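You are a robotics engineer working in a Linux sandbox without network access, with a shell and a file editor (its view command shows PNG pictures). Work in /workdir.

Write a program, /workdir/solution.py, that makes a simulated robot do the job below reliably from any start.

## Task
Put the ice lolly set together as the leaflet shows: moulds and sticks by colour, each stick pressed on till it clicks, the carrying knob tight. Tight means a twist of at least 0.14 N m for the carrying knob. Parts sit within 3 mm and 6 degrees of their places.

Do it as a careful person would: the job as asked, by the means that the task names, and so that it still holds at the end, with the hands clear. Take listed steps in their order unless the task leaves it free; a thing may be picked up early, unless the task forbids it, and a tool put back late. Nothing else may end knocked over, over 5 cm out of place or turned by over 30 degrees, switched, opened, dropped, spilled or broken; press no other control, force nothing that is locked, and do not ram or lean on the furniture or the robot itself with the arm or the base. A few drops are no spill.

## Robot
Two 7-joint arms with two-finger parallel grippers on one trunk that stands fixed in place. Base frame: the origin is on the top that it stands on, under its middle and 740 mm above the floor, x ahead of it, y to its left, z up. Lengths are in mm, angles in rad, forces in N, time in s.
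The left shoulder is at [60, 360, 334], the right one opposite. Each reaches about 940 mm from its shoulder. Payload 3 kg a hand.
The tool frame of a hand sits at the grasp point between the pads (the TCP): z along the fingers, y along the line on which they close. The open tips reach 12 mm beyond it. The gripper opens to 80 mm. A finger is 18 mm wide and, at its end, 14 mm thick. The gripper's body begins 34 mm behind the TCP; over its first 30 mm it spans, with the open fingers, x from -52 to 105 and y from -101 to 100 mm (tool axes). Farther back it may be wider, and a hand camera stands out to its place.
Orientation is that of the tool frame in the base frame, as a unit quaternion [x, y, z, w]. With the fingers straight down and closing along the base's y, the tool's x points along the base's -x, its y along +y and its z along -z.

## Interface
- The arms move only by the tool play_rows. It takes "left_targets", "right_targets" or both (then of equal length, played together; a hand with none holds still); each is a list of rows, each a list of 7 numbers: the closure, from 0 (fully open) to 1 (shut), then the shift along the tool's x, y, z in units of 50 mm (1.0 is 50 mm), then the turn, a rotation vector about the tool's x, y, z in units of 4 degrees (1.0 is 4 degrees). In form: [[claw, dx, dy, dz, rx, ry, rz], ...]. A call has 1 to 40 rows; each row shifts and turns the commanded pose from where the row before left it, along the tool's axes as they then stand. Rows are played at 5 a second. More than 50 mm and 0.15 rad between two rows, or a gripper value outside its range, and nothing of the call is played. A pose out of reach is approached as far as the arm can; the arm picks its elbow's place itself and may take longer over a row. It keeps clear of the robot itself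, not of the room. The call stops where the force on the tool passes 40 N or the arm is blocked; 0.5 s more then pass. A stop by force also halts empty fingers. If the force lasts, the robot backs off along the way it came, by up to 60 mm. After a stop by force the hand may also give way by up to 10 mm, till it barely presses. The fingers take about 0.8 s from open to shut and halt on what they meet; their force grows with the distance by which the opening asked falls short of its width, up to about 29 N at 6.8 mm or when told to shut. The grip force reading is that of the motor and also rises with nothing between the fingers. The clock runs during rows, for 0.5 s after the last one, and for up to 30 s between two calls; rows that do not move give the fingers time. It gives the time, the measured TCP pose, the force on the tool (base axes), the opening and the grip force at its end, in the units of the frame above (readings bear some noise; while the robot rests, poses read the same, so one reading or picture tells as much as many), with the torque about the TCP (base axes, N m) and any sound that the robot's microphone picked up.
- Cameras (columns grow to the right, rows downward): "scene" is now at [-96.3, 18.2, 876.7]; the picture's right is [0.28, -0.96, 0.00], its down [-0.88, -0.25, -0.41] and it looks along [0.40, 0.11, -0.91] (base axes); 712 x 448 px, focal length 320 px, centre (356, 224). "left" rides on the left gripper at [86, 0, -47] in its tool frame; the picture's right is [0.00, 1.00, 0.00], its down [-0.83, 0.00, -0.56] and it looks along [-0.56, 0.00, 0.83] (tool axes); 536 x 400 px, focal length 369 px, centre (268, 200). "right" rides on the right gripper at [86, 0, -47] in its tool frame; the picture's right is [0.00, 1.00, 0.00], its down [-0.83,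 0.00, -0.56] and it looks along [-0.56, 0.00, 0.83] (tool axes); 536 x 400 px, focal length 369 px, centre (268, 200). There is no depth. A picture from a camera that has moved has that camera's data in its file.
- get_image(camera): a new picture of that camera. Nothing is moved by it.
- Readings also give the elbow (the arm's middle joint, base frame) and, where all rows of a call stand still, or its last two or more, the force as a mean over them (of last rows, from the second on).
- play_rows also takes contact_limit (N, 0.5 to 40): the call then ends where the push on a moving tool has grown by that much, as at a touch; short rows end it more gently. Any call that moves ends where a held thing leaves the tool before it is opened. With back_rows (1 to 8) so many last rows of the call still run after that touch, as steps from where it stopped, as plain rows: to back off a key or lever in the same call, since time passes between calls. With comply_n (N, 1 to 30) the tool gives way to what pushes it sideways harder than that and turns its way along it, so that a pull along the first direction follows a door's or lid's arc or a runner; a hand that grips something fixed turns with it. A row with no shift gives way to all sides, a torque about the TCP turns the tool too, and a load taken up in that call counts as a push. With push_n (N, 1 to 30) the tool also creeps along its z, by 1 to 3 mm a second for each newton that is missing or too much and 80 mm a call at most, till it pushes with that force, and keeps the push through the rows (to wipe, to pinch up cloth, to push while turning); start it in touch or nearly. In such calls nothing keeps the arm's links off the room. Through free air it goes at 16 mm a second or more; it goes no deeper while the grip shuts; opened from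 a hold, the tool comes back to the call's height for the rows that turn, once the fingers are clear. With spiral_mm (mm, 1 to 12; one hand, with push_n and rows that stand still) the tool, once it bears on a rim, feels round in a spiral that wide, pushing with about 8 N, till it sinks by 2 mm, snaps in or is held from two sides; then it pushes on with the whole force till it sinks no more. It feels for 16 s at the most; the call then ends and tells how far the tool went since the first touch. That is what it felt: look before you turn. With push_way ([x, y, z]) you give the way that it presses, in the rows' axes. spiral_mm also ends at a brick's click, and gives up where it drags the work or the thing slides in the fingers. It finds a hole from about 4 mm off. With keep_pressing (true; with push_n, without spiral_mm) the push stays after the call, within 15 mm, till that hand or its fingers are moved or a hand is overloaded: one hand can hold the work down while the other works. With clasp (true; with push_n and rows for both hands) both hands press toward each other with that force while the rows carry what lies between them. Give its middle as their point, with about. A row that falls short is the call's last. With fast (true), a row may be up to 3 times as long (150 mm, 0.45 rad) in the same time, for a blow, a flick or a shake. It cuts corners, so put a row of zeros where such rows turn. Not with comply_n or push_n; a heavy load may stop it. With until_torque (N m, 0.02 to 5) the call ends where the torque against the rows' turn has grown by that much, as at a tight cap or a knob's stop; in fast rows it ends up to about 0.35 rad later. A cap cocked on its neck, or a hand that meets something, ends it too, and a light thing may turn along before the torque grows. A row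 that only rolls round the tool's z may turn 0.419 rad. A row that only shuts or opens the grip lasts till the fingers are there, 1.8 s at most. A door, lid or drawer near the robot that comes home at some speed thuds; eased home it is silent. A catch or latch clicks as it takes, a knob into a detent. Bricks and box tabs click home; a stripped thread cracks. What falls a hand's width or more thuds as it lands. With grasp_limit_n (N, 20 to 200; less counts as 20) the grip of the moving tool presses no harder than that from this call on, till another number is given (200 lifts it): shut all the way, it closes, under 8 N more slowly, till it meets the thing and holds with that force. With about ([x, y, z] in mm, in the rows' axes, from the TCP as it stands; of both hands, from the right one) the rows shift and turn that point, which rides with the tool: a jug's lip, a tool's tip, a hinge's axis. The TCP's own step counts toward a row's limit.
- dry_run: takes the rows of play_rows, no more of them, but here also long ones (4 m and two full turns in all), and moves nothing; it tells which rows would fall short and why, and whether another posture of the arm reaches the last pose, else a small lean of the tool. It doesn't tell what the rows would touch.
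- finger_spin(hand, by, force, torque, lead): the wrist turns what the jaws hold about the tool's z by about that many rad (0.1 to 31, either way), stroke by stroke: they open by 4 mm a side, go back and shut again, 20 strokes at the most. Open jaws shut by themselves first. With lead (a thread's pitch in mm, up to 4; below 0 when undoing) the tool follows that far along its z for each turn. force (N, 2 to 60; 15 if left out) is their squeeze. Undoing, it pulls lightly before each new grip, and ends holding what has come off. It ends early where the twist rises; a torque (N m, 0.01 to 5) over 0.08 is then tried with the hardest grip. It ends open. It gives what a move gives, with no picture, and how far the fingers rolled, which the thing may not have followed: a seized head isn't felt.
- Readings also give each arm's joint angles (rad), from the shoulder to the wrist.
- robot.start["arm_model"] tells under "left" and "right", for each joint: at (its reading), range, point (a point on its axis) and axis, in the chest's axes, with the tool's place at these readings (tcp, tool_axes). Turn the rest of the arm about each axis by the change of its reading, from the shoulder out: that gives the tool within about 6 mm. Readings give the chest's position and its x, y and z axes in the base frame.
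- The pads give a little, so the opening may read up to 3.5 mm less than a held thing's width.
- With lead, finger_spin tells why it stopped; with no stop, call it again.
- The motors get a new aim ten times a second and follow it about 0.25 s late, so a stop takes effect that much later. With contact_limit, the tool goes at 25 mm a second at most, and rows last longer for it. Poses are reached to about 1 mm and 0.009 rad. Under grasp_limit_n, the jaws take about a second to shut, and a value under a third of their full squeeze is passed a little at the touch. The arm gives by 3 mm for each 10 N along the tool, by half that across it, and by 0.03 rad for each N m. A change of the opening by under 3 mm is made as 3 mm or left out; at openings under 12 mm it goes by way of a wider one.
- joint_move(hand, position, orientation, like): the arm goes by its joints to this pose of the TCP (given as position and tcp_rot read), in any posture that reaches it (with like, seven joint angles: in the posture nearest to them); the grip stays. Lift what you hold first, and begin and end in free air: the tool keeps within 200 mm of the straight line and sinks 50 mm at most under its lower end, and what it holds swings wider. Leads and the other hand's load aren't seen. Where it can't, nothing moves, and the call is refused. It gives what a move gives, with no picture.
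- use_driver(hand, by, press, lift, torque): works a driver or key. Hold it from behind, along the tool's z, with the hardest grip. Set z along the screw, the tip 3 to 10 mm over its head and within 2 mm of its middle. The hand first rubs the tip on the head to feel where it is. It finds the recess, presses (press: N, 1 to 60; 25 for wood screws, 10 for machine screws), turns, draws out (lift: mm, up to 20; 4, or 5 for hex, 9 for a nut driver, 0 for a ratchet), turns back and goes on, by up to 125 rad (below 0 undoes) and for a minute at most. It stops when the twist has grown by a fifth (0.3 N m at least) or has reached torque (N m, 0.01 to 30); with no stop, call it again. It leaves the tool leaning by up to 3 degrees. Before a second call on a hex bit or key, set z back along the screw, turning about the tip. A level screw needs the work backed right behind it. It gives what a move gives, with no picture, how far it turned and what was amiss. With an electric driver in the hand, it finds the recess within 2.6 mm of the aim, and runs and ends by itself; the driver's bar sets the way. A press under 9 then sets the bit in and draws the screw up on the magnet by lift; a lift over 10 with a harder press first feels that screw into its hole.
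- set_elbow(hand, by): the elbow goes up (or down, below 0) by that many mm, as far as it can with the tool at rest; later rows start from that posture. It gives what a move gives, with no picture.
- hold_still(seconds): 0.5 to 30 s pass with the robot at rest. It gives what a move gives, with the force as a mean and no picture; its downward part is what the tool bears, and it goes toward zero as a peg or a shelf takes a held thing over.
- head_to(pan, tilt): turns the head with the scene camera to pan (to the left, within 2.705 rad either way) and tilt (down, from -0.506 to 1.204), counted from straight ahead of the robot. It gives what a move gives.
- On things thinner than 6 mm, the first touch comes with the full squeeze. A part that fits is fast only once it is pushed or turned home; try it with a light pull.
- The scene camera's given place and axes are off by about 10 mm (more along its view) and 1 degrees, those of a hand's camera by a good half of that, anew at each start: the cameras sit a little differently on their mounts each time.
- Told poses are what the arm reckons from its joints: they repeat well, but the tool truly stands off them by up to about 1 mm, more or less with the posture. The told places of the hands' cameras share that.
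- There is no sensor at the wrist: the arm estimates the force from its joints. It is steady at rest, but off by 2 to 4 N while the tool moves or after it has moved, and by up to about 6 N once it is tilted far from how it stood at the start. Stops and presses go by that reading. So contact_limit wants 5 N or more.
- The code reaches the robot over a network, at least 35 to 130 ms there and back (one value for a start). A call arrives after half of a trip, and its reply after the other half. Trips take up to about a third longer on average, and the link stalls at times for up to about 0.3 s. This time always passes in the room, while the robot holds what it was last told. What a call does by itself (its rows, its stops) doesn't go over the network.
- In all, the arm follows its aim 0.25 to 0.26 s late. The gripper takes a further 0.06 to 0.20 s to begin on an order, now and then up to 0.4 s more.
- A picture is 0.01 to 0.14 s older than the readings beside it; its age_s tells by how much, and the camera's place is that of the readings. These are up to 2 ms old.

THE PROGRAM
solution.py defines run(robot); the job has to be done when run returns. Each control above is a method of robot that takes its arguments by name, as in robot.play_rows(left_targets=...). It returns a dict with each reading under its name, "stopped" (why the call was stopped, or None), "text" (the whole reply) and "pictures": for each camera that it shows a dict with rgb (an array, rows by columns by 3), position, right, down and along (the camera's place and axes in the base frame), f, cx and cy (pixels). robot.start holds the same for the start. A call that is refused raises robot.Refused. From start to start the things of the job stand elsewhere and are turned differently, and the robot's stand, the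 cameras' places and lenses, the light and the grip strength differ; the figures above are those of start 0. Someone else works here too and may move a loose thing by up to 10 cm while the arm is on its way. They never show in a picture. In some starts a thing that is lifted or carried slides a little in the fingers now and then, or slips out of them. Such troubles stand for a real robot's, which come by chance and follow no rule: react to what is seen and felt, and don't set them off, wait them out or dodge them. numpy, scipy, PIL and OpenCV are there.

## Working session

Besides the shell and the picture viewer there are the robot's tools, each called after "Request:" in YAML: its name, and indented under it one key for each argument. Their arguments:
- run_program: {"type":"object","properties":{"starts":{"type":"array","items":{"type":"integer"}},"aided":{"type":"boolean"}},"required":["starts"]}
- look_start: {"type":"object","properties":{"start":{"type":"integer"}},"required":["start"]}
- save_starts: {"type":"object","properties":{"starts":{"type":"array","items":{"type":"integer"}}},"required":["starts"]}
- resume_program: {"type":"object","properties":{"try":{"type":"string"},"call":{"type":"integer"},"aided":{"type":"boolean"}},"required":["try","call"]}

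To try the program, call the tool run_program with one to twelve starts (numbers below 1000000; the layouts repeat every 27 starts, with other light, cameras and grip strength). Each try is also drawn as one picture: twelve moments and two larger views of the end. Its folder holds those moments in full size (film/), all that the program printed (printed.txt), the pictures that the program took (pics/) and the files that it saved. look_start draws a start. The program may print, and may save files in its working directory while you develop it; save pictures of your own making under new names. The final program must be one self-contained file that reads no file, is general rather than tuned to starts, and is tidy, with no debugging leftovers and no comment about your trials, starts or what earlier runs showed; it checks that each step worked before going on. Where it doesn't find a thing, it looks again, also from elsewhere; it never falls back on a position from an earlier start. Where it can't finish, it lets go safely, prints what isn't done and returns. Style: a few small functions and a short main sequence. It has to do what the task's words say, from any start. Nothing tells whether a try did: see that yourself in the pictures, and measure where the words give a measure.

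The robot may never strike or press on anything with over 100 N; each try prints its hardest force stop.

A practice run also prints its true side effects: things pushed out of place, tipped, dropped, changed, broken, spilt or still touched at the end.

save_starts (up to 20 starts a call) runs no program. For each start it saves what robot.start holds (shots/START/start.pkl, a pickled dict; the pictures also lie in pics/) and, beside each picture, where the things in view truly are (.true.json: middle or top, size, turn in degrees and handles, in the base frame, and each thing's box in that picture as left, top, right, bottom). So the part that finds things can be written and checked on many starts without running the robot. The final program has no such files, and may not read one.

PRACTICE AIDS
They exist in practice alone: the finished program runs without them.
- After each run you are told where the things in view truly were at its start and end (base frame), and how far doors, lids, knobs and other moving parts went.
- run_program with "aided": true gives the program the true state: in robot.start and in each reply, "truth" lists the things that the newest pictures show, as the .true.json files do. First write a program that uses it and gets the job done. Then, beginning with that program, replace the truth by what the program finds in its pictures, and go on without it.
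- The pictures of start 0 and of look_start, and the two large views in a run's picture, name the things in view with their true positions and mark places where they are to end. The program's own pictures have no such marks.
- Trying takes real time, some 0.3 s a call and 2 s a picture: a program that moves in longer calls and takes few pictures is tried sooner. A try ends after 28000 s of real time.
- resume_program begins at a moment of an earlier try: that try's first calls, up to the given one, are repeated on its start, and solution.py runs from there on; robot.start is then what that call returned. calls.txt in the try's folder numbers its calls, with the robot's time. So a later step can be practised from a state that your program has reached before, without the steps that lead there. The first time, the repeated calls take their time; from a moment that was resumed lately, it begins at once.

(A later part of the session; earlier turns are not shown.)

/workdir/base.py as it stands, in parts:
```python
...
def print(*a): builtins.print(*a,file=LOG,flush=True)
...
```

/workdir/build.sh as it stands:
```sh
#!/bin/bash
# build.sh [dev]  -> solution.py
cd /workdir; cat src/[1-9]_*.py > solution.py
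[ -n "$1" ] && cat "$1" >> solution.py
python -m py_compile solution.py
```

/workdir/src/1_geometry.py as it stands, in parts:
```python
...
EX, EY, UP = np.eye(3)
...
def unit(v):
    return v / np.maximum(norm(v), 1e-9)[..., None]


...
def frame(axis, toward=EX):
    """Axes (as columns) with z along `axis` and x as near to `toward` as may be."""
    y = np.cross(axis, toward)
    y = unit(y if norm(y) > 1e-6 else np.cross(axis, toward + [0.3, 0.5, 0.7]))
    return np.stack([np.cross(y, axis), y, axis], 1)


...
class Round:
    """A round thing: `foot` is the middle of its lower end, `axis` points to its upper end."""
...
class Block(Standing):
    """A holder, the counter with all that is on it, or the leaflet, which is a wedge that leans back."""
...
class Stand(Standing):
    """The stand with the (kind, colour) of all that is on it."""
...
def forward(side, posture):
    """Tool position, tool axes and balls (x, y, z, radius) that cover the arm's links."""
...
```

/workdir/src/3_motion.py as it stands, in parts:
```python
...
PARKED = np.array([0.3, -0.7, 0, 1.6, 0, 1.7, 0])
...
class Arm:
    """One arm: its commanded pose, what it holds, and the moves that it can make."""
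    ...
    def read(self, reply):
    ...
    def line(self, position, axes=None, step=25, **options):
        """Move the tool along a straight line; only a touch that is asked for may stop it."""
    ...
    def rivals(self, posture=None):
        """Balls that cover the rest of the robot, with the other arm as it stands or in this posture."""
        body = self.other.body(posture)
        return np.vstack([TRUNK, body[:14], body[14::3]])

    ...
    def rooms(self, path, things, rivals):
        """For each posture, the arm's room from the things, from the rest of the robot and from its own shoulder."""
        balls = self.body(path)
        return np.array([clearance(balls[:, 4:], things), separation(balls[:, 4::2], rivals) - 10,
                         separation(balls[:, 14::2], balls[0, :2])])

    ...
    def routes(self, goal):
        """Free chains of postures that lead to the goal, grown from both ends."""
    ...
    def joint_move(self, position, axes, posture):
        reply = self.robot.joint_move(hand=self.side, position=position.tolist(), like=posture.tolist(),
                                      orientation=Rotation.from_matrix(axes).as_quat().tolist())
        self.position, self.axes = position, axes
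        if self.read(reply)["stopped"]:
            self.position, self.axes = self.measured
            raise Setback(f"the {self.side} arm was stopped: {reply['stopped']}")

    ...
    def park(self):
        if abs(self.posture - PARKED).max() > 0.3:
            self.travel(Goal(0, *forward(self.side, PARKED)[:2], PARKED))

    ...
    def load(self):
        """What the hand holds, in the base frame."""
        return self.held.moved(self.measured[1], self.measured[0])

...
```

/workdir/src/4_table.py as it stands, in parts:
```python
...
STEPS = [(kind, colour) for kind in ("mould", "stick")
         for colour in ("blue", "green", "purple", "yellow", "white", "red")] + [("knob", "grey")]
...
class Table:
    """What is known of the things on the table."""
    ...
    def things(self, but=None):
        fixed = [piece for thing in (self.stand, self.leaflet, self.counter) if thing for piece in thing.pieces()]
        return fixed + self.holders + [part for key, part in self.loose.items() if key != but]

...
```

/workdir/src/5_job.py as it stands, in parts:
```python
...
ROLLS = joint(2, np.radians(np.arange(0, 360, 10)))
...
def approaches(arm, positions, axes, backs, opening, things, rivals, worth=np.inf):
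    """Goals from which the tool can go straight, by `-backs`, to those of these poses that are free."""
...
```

Request:
run_program:
  starts: [21,0,2,5,6,7]
  aided: true

```text
start 21: the program ran to its end; ended at 916 s after 486 calls; force stops 0; side effects: none; picture: runs/032_start21/film.png
truly, at the start (base frame, mm): ice lolly stand middle [206.0, 70.0, 32.0], turned -79.0 degrees; red lolly mould middle [293.0, 291.0, 42.0], turned -90.0 degrees; yellow lolly mould middle [213.0, 360.0, 42.0], turned -90.0 degrees; green lolly mould middle [214.0, 220.0, 42.0], turned -90.0 degrees; blue lolly mould middle [294.0, 221.0, 42.0], turned -90.0 degrees; purple lolly mould middle [293.0, 361.0, 42.0], turned -90.0 degrees; white lolly mould middle [213.0, 290.0, 42.0], turned -90.0 degrees; red lolly stick middle [186.0, -291.0, 23.0], turned -168.0 degrees; yellow lolly stick middle [330.0, -100.0, 46.0], turned -90.0 degrees; green lolly stick middle [250.0, -170.0, 46.0], turned -90.0 degrees; blue lolly stick middle [250.0, -100.0, 46.0], turned -90.0 degrees; purple lolly stick middle [330.0, -170.0, 46.0], turned -90.0 degrees; white lolly stick middle [330.0, -240.0, 46.0], turned -90.0 degrees; carrying knob middle [361.0, 336.0, 31.0], turned 22.0 degrees; bread crumbs canister middle [750.0, -100.0, 285.0], turned 19.0 degrees; rice vinegar bottle middle [750.0, 250.0, 320.0], turned -11.0 degrees
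truly, at the end (base frame, mm): ice lolly stand middle [206.0, 70.0, 32.0], turned -80.0 degrees; red lolly mould middle [159.0, 31.0, 50.0], turned 20.0 degrees; yellow lolly mould middle [217.0, 9.0, 50.0], turned -80.0 degrees; green lolly mould middle [265.0, 49.0, 50.0], turned -100.0 degrees; blue lolly mould middle [254.0, 111.0, 50.0], turned -110.0 degrees; purple lolly mould middle [196.0, 131.0, 50.0], turned -30.0 degrees; red lolly stick middle [159.0, 31.0, 83.0], turned -52.0 degrees; yellow lolly stick middle [217.0, 9.0, 83.0], turned -61.0 degrees; green lolly stick middle [265.0, 49.0, 83.0], turned -101.0 degrees; blue lolly stick middle [254.0, 111.0, 83.0], turned -111.0 degrees; purple lolly stick middle [196.0, 131.0, 83.0], turned -91.0 degrees; white lolly stick middle [148.0, 91.0, 83.0], turned -41.0 degrees; carrying knob middle [206.0, 70.0, 91.0], turned 6.0 degrees
setback: the right arm found no way
the set is put together

start 0: the program ran to its end; ended at 1006 s after 542 calls; force stops 0; side effects: none; picture: runs/032_start0/film.png
truly, at the start (base frame, mm): ice lolly stand middle [193.0, 59.0, 32.0], turned 103.0 degrees; red lolly mould middle [299.0, 304.0, 42.0], turned -94.0 degrees; yellow lolly mould middle [223.0, 379.0, 42.0], turned -94.0 degrees; green lolly mould middle [214.0, 239.0, 42.0], turned -94.0 degrees; blue lolly mould middle [294.0, 234.0, 42.0], turned -94.0 degrees; purple lolly mould middle [303.0, 374.0, 42.0], turned -94.0 degrees; white lolly mould middle [219.0, 309.0, 42.0], turned -94.0 degrees; red lolly stick middle [212.0, -248.0, 43.0], turned -171.0 degrees; yellow lolly stick middle [341.0, -116.0, 46.0], turned -91.0 degrees; green lolly stick middle [260.0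, -184.0, 46.0], turned -91.0 degrees; blue lolly stick middle [261.0, -114.0, 46.0], turned -91.0 degrees; purple lolly stick middle [340.0, -186.0, 46.0], turned -91.0 degrees; white lolly stick middle [338.0, -256.0, 46.0], turned -91.0 degrees; carrying knob middle [419.0, 350.0, 22.0], turned -138.0 degrees; bread crumbs canister middle [750.0, -100.0, 285.0], turned 19.0 degrees; rice vinegar bottle middle [750.0, 250.0, 320.0], turned -11.0 degrees
truly, at the end (base frame, mm): ice lolly stand middle [193.0, 58.0, 32.0], turned 103.0 degrees; red lolly mould middle [238.0, 101.0, 50.0], turned -135.0 degrees; purple lolly mould middle [207.0, -2.0, 50.0], turned -35.0 degrees; white lolly mould middle [252.0, 40.0, 50.0], turned -35.0 degrees; red lolly stick middle [238.0, 101.0, 83.0], turned -60.0 degrees; yellow lolly stick middle [179.0, 119.0, 83.0], turned -101.0 degrees; green lolly stick middle [134.0, 77.0, 83.0], turned -92.0 degrees; blue lolly stick middle [148.0, 16.0, 83.0], turned -162.0 degrees; purple lolly stick middle [207.0, -2.0, 83.0], turned -132.0 degrees; white lolly stick middle [252.0, 40.0, 83.0], turned -102.0 degrees; carrying knob middle [193.0, 58.0, 91.0], turned 100.0 degrees
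setback: the blue mould slipped out of the fingers
setback: the yellow mould slipped out of the fingers
setback: the red stick is not where it was
the set is put together

start 2: the program ran to its end; ended at 968 s after 549 calls; force stops 0; side effects: none; picture: runs/032_start2/film.png
truly, at the start (base frame, mm): ice lolly stand middle [313.0, 98.0, 32.0], turned -13.0 degrees; red lolly mould middle [390.0, 360.0, 42.0], turned -80.0 degrees; yellow lolly mould middle [299.0, 415.0, 42.0], turned -80.0 degrees; green lolly mould middle [324.0, 277.0, 42.0], turned -80.0 degrees; blue lolly mould middle [403.0, 291.0, 42.0], turned -80.0 degrees; purple lolly mould middle [378.0, 429.0, 42.0], turned -80.0 degrees; white lolly mould middle [312.0, 346.0, 42.0], turned -80.0 degrees; red lolly stick middle [316.0, -236.0, 46.0], turned 93.0 degrees; yellow lolly stick middle [444.0, -73.0, 46.0], turned -98.0 degrees; green lolly stick middle [315.0, -128.0, 46.0], turned 127.0 degrees; blue lolly stick middle [365.0, -62.0, 46.0], turned -98.0 degrees; purple lolly stick middle [435.0, -142.0, 46.0], turned -98.0 degrees; white lolly stick middle [425.0, -211.0, 46.0], turned -98.0 degrees; carrying knob middle [461.0, 405.0, 31.0], turned -41.0 degrees; bread crumbs canister middle [850.0, -50.0, 285.0], turned 19.0 degrees; ice lolly set leaflet middle [615.0, 110.0, 133.0], turned -90.0 degrees
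truly, at the end (base frame, mm): ice lolly stand middle [308.0, 101.0, 32.0], turned -13.0 degrees; red lolly mould middle [327.0, 42.0, 50.0], turned -115.0 degrees; green lolly mould middle [350.0, 147.0, 50.0], turned -136.0 degrees; blue lolly mould middle [290.0, 161.0, 50.0], turned -70.0 degrees; purple lolly mould middle [248.0, 115.0, 50.0], turned 140.0 degrees; white lolly mould middle [266.0, 56.0, 50.0], turned -149.0 degrees; red lolly stick middle [327.0, 42.0, 83.0], turned 77.0 degrees; yellow lolly stick middle [368.0, 87.0, 83.0], turned -68.0 degrees; green lolly stick middle [350.0, 147.0, 83.0], turned 150.0 degrees; blue lolly stick middle [290.0, 161.0, 83.0], turned -98.0 degrees; purple lolly stick middle [248.0, 115.0, 83.0], turned -69.0 degrees; white lolly stick middle [266.0, 56.0, 83.0], turned -38.0 degrees; carrying knob middle [308.0, 101.0, 91.0], turned -4.0 degrees
setback: the carrying knob did not go in
setback: the carrying knob did not go in
setback: the carrying knob was laid down to be taken anew
the set is put together

start 5: the program ran to its end; ended at 789 s after 419 calls; force stops 0; side effects: none; picture: runs/032_start5/film.png
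truly, at the start (base frame, mm): ice lolly stand middle [298.0, -1.0, 32.0], turned -86.0 degrees; red lolly mould middle [298.0, 254.0, 42.0], turned -86.0 degrees; yellow lolly mould middle [213.0, 317.0, 42.0], turned -86.0 degrees; green lolly mould middle [223.0, 178.0, 42.0], turned -86.0 degrees; blue lolly mould middle [303.0, 184.0, 42.0], turned -86.0 degrees; purple lolly mould middle [293.0, 323.0, 42.0], turned -86.0 degrees; white lolly mould middle [218.0, 248.0, 42.0], turned -86.0 degrees; red lolly stick middle [279.0, -297.0, 46.0], turned -85.0 degrees; yellow lolly stick middle [347.0, -151.0, 46.0], turned -85.0 degrees; green lolly stick middle [273.0, -228.0, 46.0], turned -85.0 degrees; blue lolly stick middle [267.0, -158.0, 46.0], turned -85.0 degrees; purple lolly stick middle [353.0, -221.0, 46.0], turned -85.0 degrees; white lolly stick middle [359.0, -291.0, 46.0], turned -85.0 degrees; carrying knob middle [373.0, 309.0, 31.0], turned 131.0 degrees; rice vinegar bottle middle [750.0, 200.0, 320.0], turned -11.0 degrees; bread crumbs canister middle [750.0, -150.0, 285.0], turned 19.0 degrees
truly, at the end (base frame, mm): ice lolly stand middle [299.0, 0.0, 32.0], turned -88.0 degrees; red lolly mould middle [246.0, -33.0, 50.0], turned -138.0 degrees; yellow lolly mould middle [301.0, -62.0, 50.0], turned -98.0 degrees; green lolly mould middle [354.0, -29.0, 50.0], turned -118.0 degrees; blue lolly mould middle [351.0, 33.0, 50.0], turned -107.0 degrees; purple lolly mould middle [297.0, 62.0, 50.0], turned -158.0 degrees; white lolly mould middle [244.0, 29.0, 50.0], turned -78.0 degrees; red lolly stick middle [246.0, -33.0, 83.0], turned -108.0 degrees; yellow lolly stick middle [301.0, -62.0, 83.0], turned -97.0 degrees; green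 lolly stick middle [354.0, -29.0, 83.0], turned -78.0 degrees; blue lolly stick middle [351.0, 33.0, 83.0], turned -78.0 degrees; purple lolly stick middle [297.0, 62.0, 83.0], turned -118.0 degrees; white lolly stick middle [244.0, 29.0, 83.0], turned -127.0 degrees; carrying knob middle [299.0, 0.0, 91.0], turned 16.0 degrees
setback: the carrying knob is not where it was
the set is put together

start 6: the program ran to its end; ended at 891 s after 493 calls; force stops 0; side effects: none; picture: runs/032_start6/film.png
truly, at the start (base frame, mm): ice lolly stand middle [307.0, 62.0, 32.0], turned 170.0 degrees; red lolly mould middle [349.0, 309.0, 42.0], turned -87.0 degrees; yellow lolly mould middle [265.0, 375.0, 42.0], turned -87.0 degrees; green lolly mould middle [272.0, 236.0, 42.0], turned -87.0 degrees; blue lolly mould middle [352.0, 240.0, 42.0], turned -87.0 degrees; purple lolly mould middle [345.0, 379.0, 42.0], turned -87.0 degrees; white lolly mould middle [269.0, 306.0, 42.0], turned -87.0 degrees; red lolly stick middle [300.0, -240.0, 46.0], turned -90.0 degrees; yellow lolly stick middle [380.0, -100.0, 46.0], turned -90.0 degrees; green lolly stick middle [300.0, -170.0, 46.0], turned -90.0 degrees; blue lolly stick middle [257.0, -100.0, 45.0], turned 111.0 degrees; purple lolly stick middle [380.0, -170.0, 46.0], turned -90.0 degrees; white lolly stick middle [469.0, -327.0, 24.0], turned -68.0 degrees; carrying knob middle [406.0, 270.0, 34.0], turned 169.0 degrees; rice vinegar bottle middle [800.0, 250.0, 320.0], turned -11.0 degrees; bread crumbs canister middle [800.0, -100.0, 285.0], turned 19.0 degrees
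truly, at the end (base frame, mm): ice lolly stand middle [307.0, 62.0, 32.0], turned 170.0 degrees; red lolly mould middle [287.0, 121.0, 50.0], turned -48.0 degrees; yellow lolly mould middle [246.0, 74.0, 50.0], turned -18.0 degrees; green lolly mould middle [268.0, 15.0, 50.0], turned -47.0 degrees; blue lolly mould middle [328.0, 5.0, 50.0], turned -109.0 degrees; purple lolly mould middle [368.0, 52.0, 50.0], turned -18.0 degrees; white lolly mould middle [347.0, 110.0, 50.0], turned -147.0 degrees; red lolly stick middle [287.0, 121.0, 83.0], turned -170.0 degrees; yellow lolly stick middle [246.0, 74.0, 83.0], turned -91.0 degrees; green lolly stick middle [268.0, 15.0, 83.0], turned -111.0 degrees; blue lolly stick middle [328.0, 5.0, 83.0], turned 156.0 degrees; purple lolly stick middle [368.0, 52.0, 83.0], turned -101.0 degrees; white lolly stick middle [347.0, 110.0, 83.0], turned -125.0 degrees; carrying knob middle [307.0, 62.0, 91.0], turned -131.0 degrees
setback: the blue mould slipped out of the fingers
setback: the green mould slipped out of the fingers
the set is put together

start 7: the program ran to its end; ended at 720 s after 394 calls; force stops 0; side effects: none; picture: runs/032_start7/film.png
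truly, at the start (base frame, mm): ice lolly stand middle [286.0, 43.0, 32.0], turned 94.0 degrees; red lolly mould middle [360.0, 290.0, 42.0], turned -90.0 degrees; yellow lolly mould middle [280.0, 360.0, 42.0], turned -90.0 degrees; green lolly mould middle [280.0, 220.0, 42.0], turned -90.0 degrees; blue lolly mould middle [360.0, 220.0, 42.0], turned -90.0 degrees; purple lolly mould middle [360.0, 360.0, 42.0], turned -90.0 degrees; white lolly mould middle [280.0, 290.0, 42.0], turned -90.0 degrees; red lolly stick middle [293.0, -260.0, 46.0], turned -93.0 degrees; yellow lolly stick middle [380.0, -124.0, 46.0], turned -93.0 degrees; green lolly stick middle [297.0, -190.0, 46.0], turned -93.0 degrees; blue lolly stick middle [301.0, -120.0, 46.0], turned -93.0 degrees; purple lolly stick middle [419.0, -193.0, 45.0], turned -147.0 degrees; white lolly stick middle [412.0, -274.0, 46.0], turned 132.0 degrees; carrying knob middle [475.0, 372.0, 22.0], turned -131.0 degrees; bread crumbs canister middle [800.0, -100.0, 285.0], turned 19.0 degrees; rice vinegar bottle middle [800.0, 250.0, 320.0], turned -11.0 degrees
truly, at the end (base frame, mm): ice lolly stand middle [287.0, 43.0, 32.0], turned 93.0 degrees; red lolly mould middle [338.0, 77.0, 50.0], turned -151.0 degrees; yellow lolly mould middle [283.0, 105.0, 50.0], turned -130.0 degrees; green lolly mould middle [231.0, 71.0, 50.0], turned -110.0 degrees; blue lolly mould middle [235.0, 9.0, 50.0], turned -50.0 degrees; purple lolly mould middle [291.0, -19.0, 50.0], turned -79.0 degrees; white lolly mould middle [342.0, 15.0, 50.0], turned -100.0 degrees; red lolly stick middle [338.0, 77.0, 83.0], turned -103.0 degrees; yellow lolly stick middle [283.0, 105.0, 83.0], turned -53.0 degrees; green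 lolly stick middle [231.0, 71.0, 83.0], turned 156.0 degrees; blue lolly stick middle [235.0, 9.0, 83.0], turned -113.0 degrees; purple lolly stick middle [291.0, -19.0, 83.0], turned -178.0 degrees; white lolly stick middle [342.0, 15.0, 83.0], turned 111.0 degrees; carrying knob middle [287.0, 43.0, 91.0], turned -44.0 degrees
the set is put together
```

```bash
cd /workdir; grep -c DETOUR runs/032*/log.txt; grep -h DETOUR runs/032*/log.txt | cut -c1-200 | head -20; grep -c REFUSED runs/032*/log.txt; for s in 0 6; do echo "== $s"; grep -B4 -A9 "!! " runs/032_start$s/log.txt | grep -v find_block | cut -c1-230; done
```

```text
runs/032_start0/log.txt:0
runs/032_start2/log.txt:0
runs/032_start21/log.txt:0
runs/032_start5/log.txt:0
runs/032_start6/log.txt:0
runs/032_start7/log.txt:0
runs/032_start0/log.txt:0
runs/032_start2/log.txt:0
runs/032_start21/log.txt:8
runs/032_start5/log.txt:0
runs/032_start6/log.txt:0
runs/032_start7/log.txt:0
== 0
[ 51    64] choose_grasp -> right h66 pitch -30 d0 open 55 cost 4.5 z [-3.2  3.9 -8.6] (4s)
[ 55    90] see_again -> blue mould mid [292.3 237.   41.3] tilt 0.0 | err [-1.7  3.  -0.7] true tilt 0 score 0.50 
[ 58    95] close_on -> gap 36.8 at [292.3 237.   69.6] q [ 0.8  0.7  0.4  2.   0.6  0.4 -1.8] 
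[ 59    96]     play_rows right {} [292.  237.  150.6] gap 0.0 F [ 1.6 -2.  -0.1] stopped in row 4 (right hand): the held thing left the tool; the commanded pose is now the measured one 
[ 59    96] !! start_part the blue mould slipped out of the fingers
[ 86   130] take_stock -> missing [] stand [192.1  59.6   0. ] 103.6 | err [-0.9  0.6] 0.6 
      carrying knob [418.  349.3  23.2] 97
      red stick [ 211.2 -247.5   41.6] 11 (16s)
[ 86   130] advance ======== ('mould', 'blue')
[ 86   130] choose_grasp -> right h66 pitch -30 d0 open 55 cost 4.8 z [-2.5  4.2 -8.7] (3s)
[ 91   155] see_again -> blue mould mid [293.1 235.5  42.4] tilt 0.0 | err [-0.9  2.5  0.4] true tilt 0 score 0.47 
[ 94   160] close_on -> gap 37.2 at [293.  235.3  70.6] q [ 0.7  0.7  0.5  2.   0.6  0.3 -1.6] 
[ 98   165] see_held -> held [34.1 -0.7 54.6] [-28.8   0.3 -49.5] scores 0.54 0.61 blue mould mid [149.2  17.9 188.5] tilt 0.1 | err [1.2 0.9 1.5] true tilt 0 
[ 98   165] !! see_stand the stand is not where it was
[100   170] see_held -> held [33.7 -1.  54.9] [-28.2   0.1 -49.9] scores 0.52 0.47 blue mould mid [147.8  17.8  85.7] tilt 0.9 | err [0.8 1.8 1.7] true tilt 0 
[100   170] see_stand -> [193.1  60.7   0.2] 103.4 | err [0.1 1.7] 0.4 edges 0.54 
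[103   175]     play_rows right {'push_n': 8} [146.5  17.   78.4] gap 37.2 F [ 1.  -3.9  6.3]  
[103   175] press -> True foot z 14.0 
[106   178] see_stand -> [193.1  60.6   0.2] 103.6 | err [0.1 1.6] 0.6 edges 0.58 
[106   178] check_seat -> True score 0.48 blue mould mid [148.2  17.9  50.6] tilt 0.1 | err [0.2 0.9 0.6] true tilt 0 
[106   178] advance ======== ('mould', 'green')
[106   178] choose_grasp -> right h66 pitch -30 d0 open 55 cost 6.0 z [-3.1  3.9 -8.7] (4s)
[110   185] see_again -> green mould mid [212.3 242.1  41.5] tilt 0.0 | err [-1.7  3.1 -0.5] true tilt 0 score 0.51 
--
[145   254] choose_grasp -> right h66 pitch -15 d0 open 55 cost 4.0 z [-2.2  0.1 -9.8] 
[150   262] see_again -> yellow mould mid [223.  379.8  42.7] tilt 0.0 | err [-0.   0.8  0.7] true tilt 0 score 0.49 
[153   267] close_on -> gap 37.6 at [223.  379.7  71.2] q [ 0.9  1.2  0.8  1.1 -0.5  1.1 -1.7] 
[158   275]     play_rows right {} [196.  119.2 261.1] gap 0.0 F [ 1.  -0.8  2.3] stopped in row 6 (right hand): the held thing left the tool; the commanded pose is now the measured one thud
[158   275] !! put_in the yellow mould slipped out of the fingers
[186   311] take_stock -> missing [] stand [192.4  58.9   0. ] 104.3 | err [-0.6  0.9] 0.3 
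      carrying knob [417.9 349.5  23.2] 97
      yellow mould [202.   89.6  48.7] 31
      red stick [ 211.3 -247.4   41.7] 11 (11s)
[186   311] advance ======== ('mould', 'yellow')
[194   332] see_again -> yellow mould mid [203.3  92.3  51.1] tilt 32.7 | err [0.3 1.3 2.1] true tilt 32 score 0.54 
--
[353   578] press -> True foot z 47.7 
[356   581] see_stand -> [192.2  58.8   1.2] 104.4 | err [-0.8  0.8] 0.4 edges 0.59 
[356   581] check_seat -> True score 0.57 white stick mid [251.5  42.   85.7] tilt 0.4 | err [-1.5  0.   2.7] true tilt 0 
[356   581] advance ======== ('stick', 'red')
[364   592] !! see_again the red stick is not where it was
[391   626] take_stock -> missing [] stand [192.5  59.5   0. ] 104.4 | err [-0.5  1.5] 0.4 
      carrying knob [418.  349.8  23. ] 97
      red stick [ 143.6 -243.8   23.1] 120 (7s)
[391   626] advance ======== ('stick', 'red')
[401   649] see_again -> red stick mid [ 144.2 -243.6   24.1] tilt 119.2 | err [-0.8  0.4  0.1] true tilt 119 score 0.64 
[401   649] choose_grasp -> left h10 pitch -135.0 d7 open 24 cost 11.7 z [-2.8  2.  -9.4] (7s)
== 6
[ 51    64] choose_grasp -> right h66 pitch 0 d0 open 55 cost 1.3 z [ -0.1   0.1 -10. ] 
[ 54    82] see_again -> blue mould mid [350.4 238.2  40.8] tilt 0.0 | err [-1.6 -1.8 -1.2] true tilt 0 score 0.53 
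[ 57    87] close_on -> gap 37.5 at [350.8 238.2  69.6] q [ 1.   0.7  0.1  1.7 -0.1  0.7 -2.6] 
[ 58    88]     play_rows right {} [351.  237.4 155. ] gap 0.0 F [-0.9 -1.8 -0.8] stopped in row 4 (right hand): the held thing left the tool; the commanded pose is now the measured one 
[ 58    88] !! start_part the blue mould slipped out of the fingers
[ 87   124] take_stock -> missing [] stand [307.  62.   0.] 170.4 | err [-0.  0.] 0.4 
      blue mould [355.  233.4  43.9] 13
      white stick [ 469.3 -327.1   24.4] 120
      carrying knob [406.1 269.6  33.5] 91 (12s)
[ 87   124] advance ======== ('mould', 'blue')
[ 94   145] see_again -> blue mould mid [355.  233.8  44.6] tilt 12.6 | err [-0.  -0.2  1.6] true tilt 12 score 0.60 
--
[117   178] close_on -> gap 36.0 at [271.1 235.9  71.2] q [ 1.1  0.6  0.2  1.9 -0.2  0.6 -0.9] 
[121   182] see_held -> held [-0.1  0.2 64.6] [  0.9   0.5 -57.3] scores 0.52 0.59 green mould mid [267.2  13.8 189.5] tilt 0.9 | err [-0.8 -0.2  2.5] true tilt 1 
[121   182] see_stand -> [305.9  62.3   0.1] 170.4 | err [-1.1  0.3] 0.4 edges 0.77 
[122   185]     play_rows right {'contact_limit': 11} [265.7  14.8 165.5] gap 0.0 F [-0.9 -0.8  1.1] stopped in row 10 (right hand): the held thing left the tool; the commanded pose is now the measured one 
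[122   185] !! put_in the green mould slipped out of the fingers
[150   220] take_stock -> missing [] stand [306.8  62.2   0. ] 170.3 | err [-0.2  0.2] 0.3 
      white stick [ 468.8 -327.2   25.3] 120
      carrying knob [405.5 270.6  37.5] 95 (12s)
[150   220] advance ======== ('mould', 'green')
[150   220] choose_grasp -> left h66 pitch 0 d0 open 55 cost 1.7 z [  0.1   0.1 -10. ] 
[156   241] see_again -> green mould mid [268.3  14.1  49.9] tilt 0.0 | err [ 1.3 -0.9 -0.1] true tilt 0 score 0.65 
```

```bash
cd /workdir && for s in 2 5; do echo "== $s"; grep -A70 "advance ======== ('knob" runs/032_start$s/log.txt | grep -v find_block | cut -c1-230 | head -60; done; grep -h REFUSED runs/032*/log.txt | cut -c1-170 | head -50
```

```text
== 2
[293   437] advance ======== ('knob', 'grey')
[302   448] see_again -> carrying knob mid [459.4 402.8  31.2] tilt 80.9 | err [-0.6 -0.2  0.2] true tilt 81 score 0.51 
[302   448] choose_grasp -> left h75 pitch -30 d0 open 56 cost 7.0 z [ 6.2 -4.7 -6.3] 
[309   459] see_again -> carrying knob mid [458.1 403.6  30.9] tilt 81.2 | err [-1.9  0.6 -0.1] true tilt 81 score 0.57 
[312   463] close_on -> gap 36.3 at [431.7 424.1  36.2] q [-0.3  0.3 -0.1  2.7  2.   0.9  0.1] 
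[319   473] see_held -> held [37.2 -1.8 65.5] [-27.7   1.  -50.1] scores 0.45 0.50 carrying knob mid [312.6  98.9 191. ] tilt 1.4 | err [0.6 0.9 1. ] true tilt 1 
[319   473] see_stand -> [312.7  98.3   1.4] 347.3 | err [-0.3  0.3] 0.3 edges 0.54 
[321   477] see_held -> held [37.3 -1.4 65.6] [-27.8   0.6 -50.1] scores 0.48 0.48 carrying knob mid [312.9  98.3 120.2] tilt 0.3 | err [-0.1  0.3  1.2] true tilt 0 
[321   477] see_stand -> [312.4  98.4   1.3] 347.3 | err [-0.6  0.4] 0.3 edges 0.45 
[324   481]     play_rows left {'push_n': 8} [312.1  97.8 134.3] gap 36.3 F [0.2 0.3 5.3]  
[324   481] press -> False foot z 58.8 
[325   487]     play_rows left {'push_n': 9, 'spiral_mm': 3} [312.1  98.  134.2] gap 36.3 F [0.3 2.9 1.9] stopped in row 8 (left hand): it sank and bears again, or is held from two sides; the commanded pose is now the measured one
[325   487]        {'t': 486.8, 'the left tool went since the first touch': [0.0, 0.2, -0.1]}
[325   487] press -> False foot z 58.7 
[325   487] !! put_in the carrying knob did not go in
[352   521] take_stock -> missing [] stand [310.4  98.8   0. ] 347.3 | err [-0.6 -0.2] 0.3  (4s)
[352   521] advance ======== ('knob', 'grey')
[359   536] see_held -> held [37.  -1.3 66. ] [-27.4   0.7 -50.3] scores 0.54 0.55 carrying knob mid [309.7  99.  191.2] tilt 0.4 | err [0.7 0.  1.2] true tilt 0 
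[359   536] see_stand -> [310.7  99.3   1. ] 347.4 | err [-0.3  0.3] 0.4 edges 0.53 
[361   540] see_held -> held [36.6 -1.2 65.9] [-27.6   0.9 -50.2] scores 0.54 0.54 carrying knob mid [310.   99.  119.9] tilt 0.3 | err [ 0.  -0.   0.9] true tilt 0 
[361   540] see_stand -> [309.9  99.1   1.3] 347.6 | err [-1.1  0.1] 0.6 edges 0.44 
[364   544]     play_rows left {'push_n': 8} [309.9  98.9 134. ] gap 36.3 F [-1.6  1.5  8. ]  
[364   544] press -> False foot z 58.6 
[365   548]     play_rows left {'push_n': 9, 'spiral_mm': 3} [309.8  99.8 134.1] gap 36.3 F [ 1.9 -1.7 -2.8] stopped in row 8 (left hand): it sank and bears again, or is held from two sides; the commanded pose is now the measured 
[365   548]        {'t': 548.1, 'the left tool went since the first touch': [-0.3, 1.0, 0.0]}
[365   548] press -> False foot z 58.7 
[365   548] !! put_in the carrying knob did not go in
[392   582] take_stock -> missing [] stand [308.  100.5   0. ] 347.3 | err [0.  0.5] 0.3  (4s)
[392   582] advance ======== ('knob', 'grey')
[400   600]     play_rows left {'contact_limit': 8} [300.9 560.2  71.1] gap 36.3 F [ 0.2 -0.4  2.2] stopped in row 6 (left hand): the force on the tool changed by as much as was asked; the commanded pose now lies on the row's line
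[402   602] !! start_part the carrying knob was laid down to be taken anew
[431   638] take_stock -> missing [('knob', 'grey')] stand [308.1 100.3   0. ] 347.3 | err [0.1 0.3] 0.3  (6s)
[460   679] take_stock -> missing [] stand [308.  100.4   0. ] 347.3 | err [0.  0.4] 0.3 
      carrying knob [289.3 564.9  16.6] 81 (9s)
[460   679] advance ======== ('knob', 'grey')
[467   697] see_again -> carrying knob mid [288.9 564.6  15.7] tilt 80.1 | err [-1.1 -0.4  0.7] true tilt 81 score 0.42 
[467   697] choose_grasp -> left h75 pitch -30 d0 open 56 cost 5.0 z [-7.6  0.6 -6.4] 
[473   705] see_again -> carrying knob mid [290.7 564.2  15.1] tilt 80.9 | err [ 0.7 -0.8  0.1] true tilt 81 score 0.40 
[476   710] close_on -> gap 36.3 at [324.5 561.8  21.1] q [-0.3  0.5 -0.1  2.4 -0.4  1.1 -0.2] 
[482   718] see_held -> held [36.9 -0.3 65.5] [-28.8   0.  -49.5] scores 0.48 0.47 carrying knob mid [307.6 100.8 191.3] tilt 0.1 | err [-0.4 -0.2  0.3] true tilt 0 
[482   718] see_stand -> [308.5 100.9   1.3] 347.4 | err [0.5 0.9] 0.4 edges 0.53 
[484   722] see_held -> held [37.3 -0.  65. ] [-29.7  -0.6 -49. ] scores 0.48 0.50 carrying knob mid [308.6 101.2 120. ] tilt 1.3 | err [-0.4  0.2  1. ] true tilt 0 
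[484   722] see_stand -> [307.9 100.9   1.4] 347.6 | err [-0.1  0.9] 0.6 edges 0.45 
[487   726]     play_rows left {'push_n': 8} [308.9 100.8 133.5] gap 36.3 F [-1.8  0.   5.8]  
[487   726] press -> True foot z 58.6 
[490   729] see_stand -> [308.1 100.8   1.1] 347.2 | err [0.1 0.8] 0.2 edges 0.51 
[490   729] check_seat -> False score 0.51 carrying knob mid [308.2 100.8  99.4] tilt 0.5 | err [0.2 0.8 0.4] true tilt 0 
[490   729] advance ======== ('knob', 'grey')
[490   729] choose_grasp -> right h75 pitch 0 d0 open 56 cost 1.5 z [  0.1  -0.  -10. ] 
[498   741] see_again -> carrying knob mid [308.4 101.4  98.5] tilt 0.0 | err [ 0.4  1.4 -0.5] true tilt 0 score 0.48 
[501   745] close_on -> gap 36.5 at [308.9 101.2 132.7] q [ 1.   0.3  0.   2.3 -0.   0.6  0.2] 
[502   797]     finger_spin right {'by': 14, 'force': 15, 'torque': 0.12, 'lead': 1.25} [308.3 100.6 129. ] gap 55.4 F [-0.5 -0.9  2.1]  
[502   797]        {'t': 796.8, 'fingers rolled': 13.998, 'strokes': 6}
[503   858]     finger_spin right {'by': 14, 'force': 15, 'torque': 0.12, 'lead': 1.25} [308.   99.9 126.4] gap 55.4 F [ 1.4 -1.3  0.4]  
[503   858]        {'t': 857.6, 'fingers rolled': 13.998, 'strokes': 6}
[504   904]     finger_spin right {'by': 14, 'force': 15, 'torque': 0.12, 'lead': 1.25} [308.5 100.6 124.7] gap 55.4 F [ 2.  -1.3  1.2] the twist at the wrist rose to the torque asked for 
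[504   904]        {'t': 903.9, 'fingers rolled': 9.425, 'strokes': 6}
[531   934] last_turn -> 0.38 
[534   937] see_stand -> [308.1 101.6   0.9] 347.1 | err [0.1 0.6] 0.1 edges 0.56 
[534   937] check_seat -> True score 0.44 carrying knob mid [307.9 101.7  91.4] tilt 0.4 | err [-0.1  0.7  0.4] true tilt 0 
== 5
[270   405] advance ======== ('knob', 'grey')
[281   421] !! see_again the carrying knob is not where it was
[310   459] take_stock -> missing [] stand [298.2  -2.3   0. ] 274.1 | err [ 0.2 -1.3] 0.1 
      carrying knob [397.7 337.7  23.9] 99 (6s)
[310   459] advance ======== ('knob', 'grey')
[320   478] see_again -> carrying knob mid [397.5 337.9  23.7] tilt 98.0 | err [-0.5 -1.1  0.7] true tilt 99 score 0.60 
[320   478] choose_grasp -> right h32 pitch -97.5 d7 open 35 cost 9.6 z [ -0.1   0.  -10. ] (4s)
[330   499] see_again -> carrying knob mid [397.5 338.6  23.7] tilt 97.9 | err [-0.5 -0.4  0.7] true tilt 99 score 0.48 
[333   504] close_on -> gap 15.8 at [388.6 341.8  31.8] q [ 1.1  1.2  0.1  1.  -0.1  1.   1.5] 
[334   506] hand_over right
[347   525] close_on -> gap 36.4 at [329.1  -0.2 389.8] q [ 0.7 -0.6  0.1  2.7  1.   0.7 -0.9] 
[352   532] hand_over -> score 0.44 carrying knob mid [329.9 -24.9 366.3] tilt 45.9 | err [-0.1 -0.9  0.3] true tilt 46 
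[355   535] see_held -> held [-0.9  0.8 74.9] [ -0.6  -0.5 -57.3] scores 0.58 0.59 carrying knob mid [297.4  -3.  190.5] tilt 0.9 | err [-1.6 -1.  -0.5] true tilt 1 
[355   535] see_stand -> [297.7  -2.6   1.6] 274.1 | err [-0.3 -1.6] 0.1 edges 0.58 
[357   539] see_held -> held [-0.2  0.8 75. ] [ -0.6  -0.4 -57.3] scores 0.56 0.56 carrying knob mid [298.7  -2.5 119.8] tilt 0.5 | err [-1.3 -1.5 -0.2] true tilt 0 
[357   539] see_stand -> [297.7  -2.5   1.5] 274.0 | err [-0.3 -1.5] -0.0 edges 0.50 
[360   544]     play_rows left {'push_n': 8} [297.7  -1.8 132.6] gap 36.4 F [-4.6  2.2  6.1]  
[360   544] press -> True foot z 57.6 
[363   547] see_stand -> [297.9  -2.5   1.5] 274.0 | err [-0.1 -1.5] 0.0 edges 0.58 
[363   547] check_seat -> False score 0.46 carrying knob mid [297.4  -2.5  98.7] tilt 0.6 | err [-0.6 -1.5 -0.3] true tilt 0 
[363   547] advance ======== ('knob', 'grey')
[363   547] choose_grasp -> left h75 pitch 0 d0 open 56 cost 1.2 z [  0.1   0.1 -10. ] 
[366   550] see_again -> carrying knob mid [296.7  -3.   98.3] tilt 0.0 | err [-1.3 -2.  -0.7] true tilt 0 score 0.43 
[369   554] close_on -> gap 36.4 at [296.6  -2.3 130. ] q [ 0.7  0.1  0.3  2.6 -0.   0.5 -1.6] 
[370   608]     finger_spin left {'by': 14, 'force': 15, 'torque': 0.12, 'lead': 1.25} [296.9  -1.3 126.9] gap 55.4 F [ 0.4  0.1 -0.6]  
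[370   608]        {'t': 608.5, 'fingers rolled': 13.998, 'strokes': 6}
[371   672]     finger_spin left {'by': 14, 'force': 15, 'torque': 0.12, 'lead': 1.25} [297.8  -1.5 125.3] gap 56.5 F [0.4 0.1 0.6]  
[371   672]        {'t': 671.8, 'fingers rolled': 13.998, 'strokes': 6}
[372   722]     finger_spin left {'by': 14, 'force': 15, 'torque': 0.12, 'lead': 1.25} [298.3  -0.4 122.5] gap 55.8 F [ 0.5  1.  -0.3] the twist at the wrist rose to the torque asked for 
[372   722]        {'t': 721.6, 'fingers rolled': 9.39, 'strokes': 6}
[401   755] last_turn -> 0.42 
[404   758] see_stand -> [298.4  -0.9   1.7] 272.1 | err [-0.6 -0.9] 0.1 edges 0.61 
[404   758] check_seat -> True score 0.50 carrying knob mid [298.3  -1.   91. ] tilt 0.5 | err [-0.7 -1.  -0. ] true tilt 0 
[417   776] see_stand -> [298.   -0.9   0.6] 272.0 | err [-1.  -0.9] 0.0 edges 0.58 
[417   776] check_seat -> True score 0.60 blue stick mid [350.6  32.   83.9] tilt 0.4 | err [-0.4 -1.   0.9] true tilt 0 
[417   776] see_stand -> [298.   -0.8   0.6] 272.0 | err [-1.  -0.8] 0.0 edges 0.59 
[417   776] check_seat -> True score 0.64 green stick mid [353.2 -30.3  84.2] tilt 0.2 | err [-0.8 -1.3  1.2] true tilt 0 
[417   776] see_stand -> [298.   -0.9   0.6] 272.1 | err [-1.  -0.9] 0.1 edges 0.59 
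[417   776] check_seat -> True score 0.59 purple stick mid [295.8  61.3  83.6] tilt 1.2 | err [-1.2 -0.7  0.6] true tilt 0 
[417   776] see_stand -> [298.   -0.8   0.5] 272.1 | err [-1.  -0.8] 0.1 edges 0.58 
[417   776] check_seat -> True score 0.63 yellow stick mid [299.9 -63.1  84.2] tilt 0.4 | err [-1.1 -1.1  1.2] true tilt 0 
[417   776] see_stand -> [298.   -0.8   0.5] 272.0 | err [-1.  -0.8] 0.0 edges 0.59 
[417   776] check_seat -> True score 0.51 white stick mid [243.2  28.   84.1] tilt 0.3 | err [-0.8 -1.   1.1] true tilt 0 
[417   776] see_stand -> [298.   -0.8   0.5] 272.0 | err [-1.  -0.8] 0.0 edges 0.58 
[417   776] check_seat -> True score 0.63 red stick mid [245.5 -34.   84. ] tilt 0.0 | err [-0.5 -1.   1. ] true tilt 0 
[417   776] see_stand -> [298.   -0.9   0.6] 272.0 | err [-1.  -0.9] 0.0 edges 0.59 
[417   776] check_seat -> True score 0.58 carrying knob mid [297.9  -0.5  91.6] tilt 0.2 | err [-1.1 -0.5  0.6] true tilt 0 
[419   789] end, cpu 71
[316   504]    REFUSED joint_move right [219. 154. 280.] [-0.2  0.2  1.5  2.2 -0.6  1.  -2.7] from [-0.1 -0.3  1.1  2.4 -0.2  0.8 -2.4] it found no way there; nothing
[317   507]    REFUSED joint_move right [323.  55. 246.] [-0.4  0.3  1.5  2.3 -0.6  1.1 -2.9] from [-0.3 -0.2  1.2  1.9 -0.3  1.2 -2.4] it found no way there; nothing
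[317   507]    REFUSED joint_move right [323.  55. 246.] [-0.4  0.3  1.5  2.3 -0.6  1.1 -2.9] from [-0.3 -0.2  1.2  1.9 -0.3  1.2 -2.4] it found no way there; nothing
[317   507]    REFUSED joint_move right [346.  47. 263.] [-0.5  0.3  1.6  2.2 -0.6  1.2 -2.9] from [-0.3 -0.2  1.2  1.9 -0.3  1.2 -2.4] it found no way there; nothing
[317   507]    REFUSED joint_move right [346.  47. 263.] [-0.5  0.3  1.6  2.2 -0.6  1.2 -2.9] from [-0.3 -0.2  1.2  1.9 -0.3  1.2 -2.4] it found no way there; nothing
[317   507]    REFUSED joint_move right [346.  47. 263.] [-0.5  0.3  1.6  2.2 -0.6  1.2 -2.9] from [-0.3 -0.2  1.2  1.9 -0.3  1.2 -2.4] it found no way there; nothing
[317   507]    REFUSED joint_move right [346.  47. 263.] [-0.5  0.3  1.6  2.2 -0.6  1.2 -2.9] from [-0.3 -0.2  1.2  1.9 -0.3  1.2 -2.4] it found no way there; nothing
[318   509]    REFUSED joint_move right [352.  66. 287.] [-0.4  0.3  1.6  2.1 -0.6  1.2 -2.9] from [-0.3 -0.1  1.2  1.7 -0.4  1.4 -2.5] it found no way there; nothing
```

```bash
cd /workdir && grep -B8 -A22 "!! put_in the right" runs/032_start21/log.txt | grep -v find_block | cut -c1-200; grep -h "press ->" runs/0{18,21,23,27,32}*/log.txt | awk '{print $(NF-3), int($NF)}' | sort -k2 -n | uniq -c | tr '\n' ';'
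```

```text
[316   504]    REFUSED joint_move right [219. 154. 280.] [-0.2  0.2  1.5  2.2 -0.6  1.  -2.7] from [-0.1 -0.3  1.1  2.4 -0.2  0.8 -2.4] it found no way there; nothing
[317   507]    REFUSED joint_move right [323.  55. 246.] [-0.4  0.3  1.5  2.3 -0.6  1.1 -2.9] from [-0.3 -0.2  1.2  1.9 -0.3  1.2 -2.4] it found no way there; nothing
[317   507]    REFUSED joint_move right [323.  55. 246.] [-0.4  0.3  1.5  2.3 -0.6  1.1 -2.9] from [-0.3 -0.2  1.2  1.9 -0.3  1.2 -2.4] it found no way there; nothing
[317   507]    REFUSED joint_move right [346.  47. 263.] [-0.5  0.3  1.6  2.2 -0.6  1.2 -2.9] from [-0.3 -0.2  1.2  1.9 -0.3  1.2 -2.4] it found no way there; nothing
[317   507]    REFUSED joint_move right [346.  47. 263.] [-0.5  0.3  1.6  2.2 -0.6  1.2 -2.9] from [-0.3 -0.2  1.2  1.9 -0.3  1.2 -2.4] it found no way there; nothing
[317   507]    REFUSED joint_move right [346.  47. 263.] [-0.5  0.3  1.6  2.2 -0.6  1.2 -2.9] from [-0.3 -0.2  1.2  1.9 -0.3  1.2 -2.4] it found no way there; nothing
[317   507]    REFUSED joint_move right [346.  47. 263.] [-0.5  0.3  1.6  2.2 -0.6  1.2 -2.9] from [-0.3 -0.2  1.2  1.9 -0.3  1.2 -2.4] it found no way there; nothing
[318   509]    REFUSED joint_move right [352.  66. 287.] [-0.4  0.3  1.6  2.1 -0.6  1.2 -2.9] from [-0.3 -0.1  1.2  1.7 -0.4  1.4 -2.5] it found no way there; nothing
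[318   509] !! put_in the right arm found no way
[345   544] take_stock -> missing [] stand [206.   71.5   0. ] 281.4 | err [-0.   1.5] 0.4 
      carrying knob [358.8 344.   31. ] 81 (5s)
[345   544] advance ======== ('stick', 'red')
[351   558] see_held -> held [-1.5  0.7 63.9] [  1.3  -0.5 -57.3] scores 0.49 0.50 red stick mid [160.   30.9 188.4] tilt 1.4 | err [ 1.  -1.1  0.4] true tilt 1 
[351   558] see_stand -> [205.9  70.9   1.2] 281.3 | err [-0.1  0.9] 0.3 edges 0.53 
[353   562] see_held -> held [-0.9  0.9 63.9] [  1.   -0.2 -57.3] scores 0.47 0.47 red stick mid [159.4  30.4 141. ] tilt 0.4 | err [ 1.4 -0.6 -0. ] true tilt 0 
[353   562] see_stand -> [206.3  70.9   1. ] 281.5 | err [0.3 0.9] 0.5 edges 0.49 
[356   568]     play_rows right {'push_n': 8} [159.5  29.6 109.3] gap 15.2 F [ 1.  -1.   5.4]  snap
[356   568] press -> True foot z 45.4 
[359   571] see_stand -> [205.7  71.1   1.8] 281.4 | err [-0.3  1.1] 0.4 edges 0.52 
[359   571] check_seat -> True score 0.58 red stick mid [159.6  30.5  84.6] tilt 0.8 | err [0.6 0.5 1.6] true tilt 0 
[359   571] advance ======== ('knob', 'grey')
[374   594] see_again -> carrying knob mid [359.2 343.3  31.1] tilt 81.0 | err [0.2 1.3 0.1] true tilt 81 score 0.53 
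[374   594] choose_grasp -> right h32 pitch -82.5 d4 open 35 cost 9.3 z [ -0.4   0.5 -10. ] (4s)
[384   616] see_again -> carrying knob mid [358.9 342.9  31.3] tilt 80.7 | err [-0.1  0.9  0.3] true tilt 81 score 0.46 
[387   620] close_on -> gap 16.2 at [368.6 345.6  34.7] q [ 1.1  1.1  0.1  1.1 -0.1  0.9 -2.3] 
[388   622] hand_over right
[400   638] close_on -> gap 36.0 at [329.    1.9 392.4] q [ 0.5 -0.4  0.1  2.5  0.9  1.2 -0.2] 
[405   646] hand_over -> score 0.44 carrying knob mid [318.2 -18.9 367.6] tilt 43.6 | err [0.2 2.1 0.6] true tilt 44 
      1 True 10;      3 True 11;     21 True 12;     47 True 13;     23 True 14;     11 True 15;      2 True 16;      1 True 17;      2 True 18;      1 False 19;      1 False 20;      1 False 22;      1 False 23;      1 False 24;      1 False 25;      1 False 26;      1 False 28;      1 False 31;      2 False 32;      2 False 33;      1 False 34;      1 True 44;      9 True 45;     55 True 46;     39 True 47;     23 True 48;      9 True 49;      3 True 52;      2 True 54;      2 True 55;      5 True 56;      5 True 57;      4 False 58;      6 True 58;      1 False 61;      1 False 77;      1 False 86;
```

```bash
cd /workdir && grep -B12 -m1 "REFUSED" runs/032_start21/log.txt | cut -c1-200; cat > /tmp/pp.py <<'E'
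exec(open('/workdir/dev.py').read())
for f in ('3_motion','4_table','5_job'): exec(compile(open(f'/workdir/src/{f}.py').read(),f,'exec'))
class Rb: start=pickle.load(open('/workdir/shots/21/start.pkl','rb'))
tb=Table();arms=L,R=Arm(Rb,'left',tb),Arm(Rb,'right',tb);L.other,R.other=R,L
tb.leaflet=Block('leaflet',np.array([512.1,33,0]));tb.counter=Block('counter',tb.leaflet.foot+EX*365)
tb.stand=Stand(np.array([206,71.5,0]),281.4,tuple(STEPS[:11]));tb.holders=[Block('mould holder',np.array([288,291.,0])),Block('stick holder',np.array([290,-170.,0]))]
L.posture=PARKED;R.posture=np.array([0.7,-0.6,0.1,2.7,1.1,0.6,-1.0]);R.gap=15
held=R.held=Round('stick','red',np.array([-1.5,0.7,64.]),unit(np.array([1.3,-.5,-57])))
seat, axes = tb.stand.seat(*held.key), ROLLS @ frame(held.axis).T
G=sorted(approaches(R, seat.foot - axes @ held.foot, axes, np.tile(UP * (150 - seat.foot[2]), (len(axes), 1)),30,tb.things(), R.rivals(PARKED)),key=lambda g:g.cost)
for g in G[:8]: print(round(g.cost,2),g.posture,g.axes[:,0],R.rooms(g.posture[None],tb.things(),R.rivals()).ravel())
print(next(R.routes(G[0].posture)))
E
python /tmp/pp.py
```

```text
[273   434]     play_rows right {'push_n': 8} [148.5  91.3 111.3] gap 14.9 F [0.  0.8 7.8]  snap
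[273   434] press -> True foot z 46.9 
[276   437] see_stand -> [206.8  71.5   0.9] 281.1 | err [0.8 1.5] 0.1 edges 0.51 
[276   437] check_seat -> True score 0.43 white stick mid [148.5  91.8  85. ] tilt 0.5 | err [1.5 1.8 2. ] true tilt 0 
[276   437] advance ======== ('stick', 'red')
[289   458] see_again -> red stick mid [ 185.9 -289.6   24.1] tilt 118.7 | err [-0.1  1.4  1.1] true tilt 118 score 0.54 
[289   458] choose_grasp -> left h23 pitch -135.0 d4 open 24 cost 11.6 z [-2.6  2.  -9.5] (7s)
[293   469] see_again -> red stick mid [ 186.2 -290.8   24.1] tilt 119.8 | err [0.2 0.2 1.1] true tilt 118 score 0.57 
[296   474] close_on -> gap 5.0 at [ 199.7 -294.5   35.3] q [ 1.1  0.9  0.2  1.4 -0.   1.1 -1.9] 
[297   475] hand_over left
[308   491] close_on -> gap 15.2 at [399.9   0.5 391.6] q [ 0.6 -0.5  0.2  2.6  0.7  0.3 -1.2] 
[314   501] hand_over -> score 0.52 red stick mid [409.6  15.9 372.5] tilt 42.9 | err [0.6 0.9 0.5] true tilt 44 
[316   504]    REFUSED joint_move right [219. 154. 280.] [-0.2  0.2  1.5  2.2 -0.6  1.  -2.7] from [-0.1 -0.3  1.1  2.4 -0.2  0.8 -2.4] it found no way there; nothing
3.13 [-0.57  0.79  1.85  2.62 -0.91  1.01 -3.26] [-0.5   0.87  0.02] [ 40.    18.7  197.73]
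3.3 [-0.51  0.95  1.81  2.6  -1.02  1.14 -3.36] [-0.64  0.77  0.02] [ 40.    26.79 185.36]
3.38 [-0.71  0.57  1.97  2.65 -0.69  0.85 -3.24] [-0.34  0.94  0.02] [ 40.    15.5  215.91]
3.99 [-0.44  1.16  1.79  2.58 -1.15  1.32 -3.46] [-0.77  0.64  0.02] [ 40.    38.37 176.34]
6.01 [-0.94  0.4   2.21  2.68 -0.45  0.75 -3.24] [-0.17  0.98  0.02] [ 40.    17.78 236.63]
6.41 [-0.94  0.39  2.22  2.67 -0.48  0.76 -1.64] [0.98 0.17 0.02] [ 40.    18.6  186.79]
6.51 [-0.88  0.4   2.17  2.65 -0.46  0.81  0.62] [-0.5  -0.87  0.02] [ 40.    17.73 224.08]
6.71 [-0.87  0.41  2.16  2.65 -0.5   0.81 -0.22] [ 0.34 -0.94  0.02] [ 40.    13.28 226.31]
[array([ 0.05, -0.38,  0.56,  1.9 , -0.21,  1.51, -1.  ]), array([-0.65,  0.55,  1.95,  2.42, -0.67,  1.12, -3.25]), array([-0.57,  0.79,  1.85,  2.62, -0.91,  1.01, -3.26])]
```

```bash
cd /workdir && cat > exp_like.py <<'E'
np.set_printoptions(precision=2,suppress=True,linewidth=200)
def run(robot):
    tb=Table();arms=L,R=Arm(robot,'left',tb),Arm(robot,'right',tb);L.other,R.other=R,L
    for a in arms: a.line(np.append(a.position[:2],470),step=40)
    L.park();R.park()
    def go(q,a=R):
        q=np.array(q);p,ax,_=forward(a.side,q)
        try: a.joint_move(p,ax,q)
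        except robot.Refused as e: print(q,p.round(),'refused');return
        print(q,p.round(),a.posture-q)
    for q7 in (-1,-2.9):
        for q3 in (0.6,1.0,1.3,1.5,1.8,2.1):
            go([1.0-q3,0.3,q3,1.75,-0.6,1.1,q7])
        go([0.5,-0.2,0.3,1.75,-0.6,1.1,-2])
    print(robot.start['arm_model']['right'])
E
./build.sh exp_like.py
```

```text
(no output)
```

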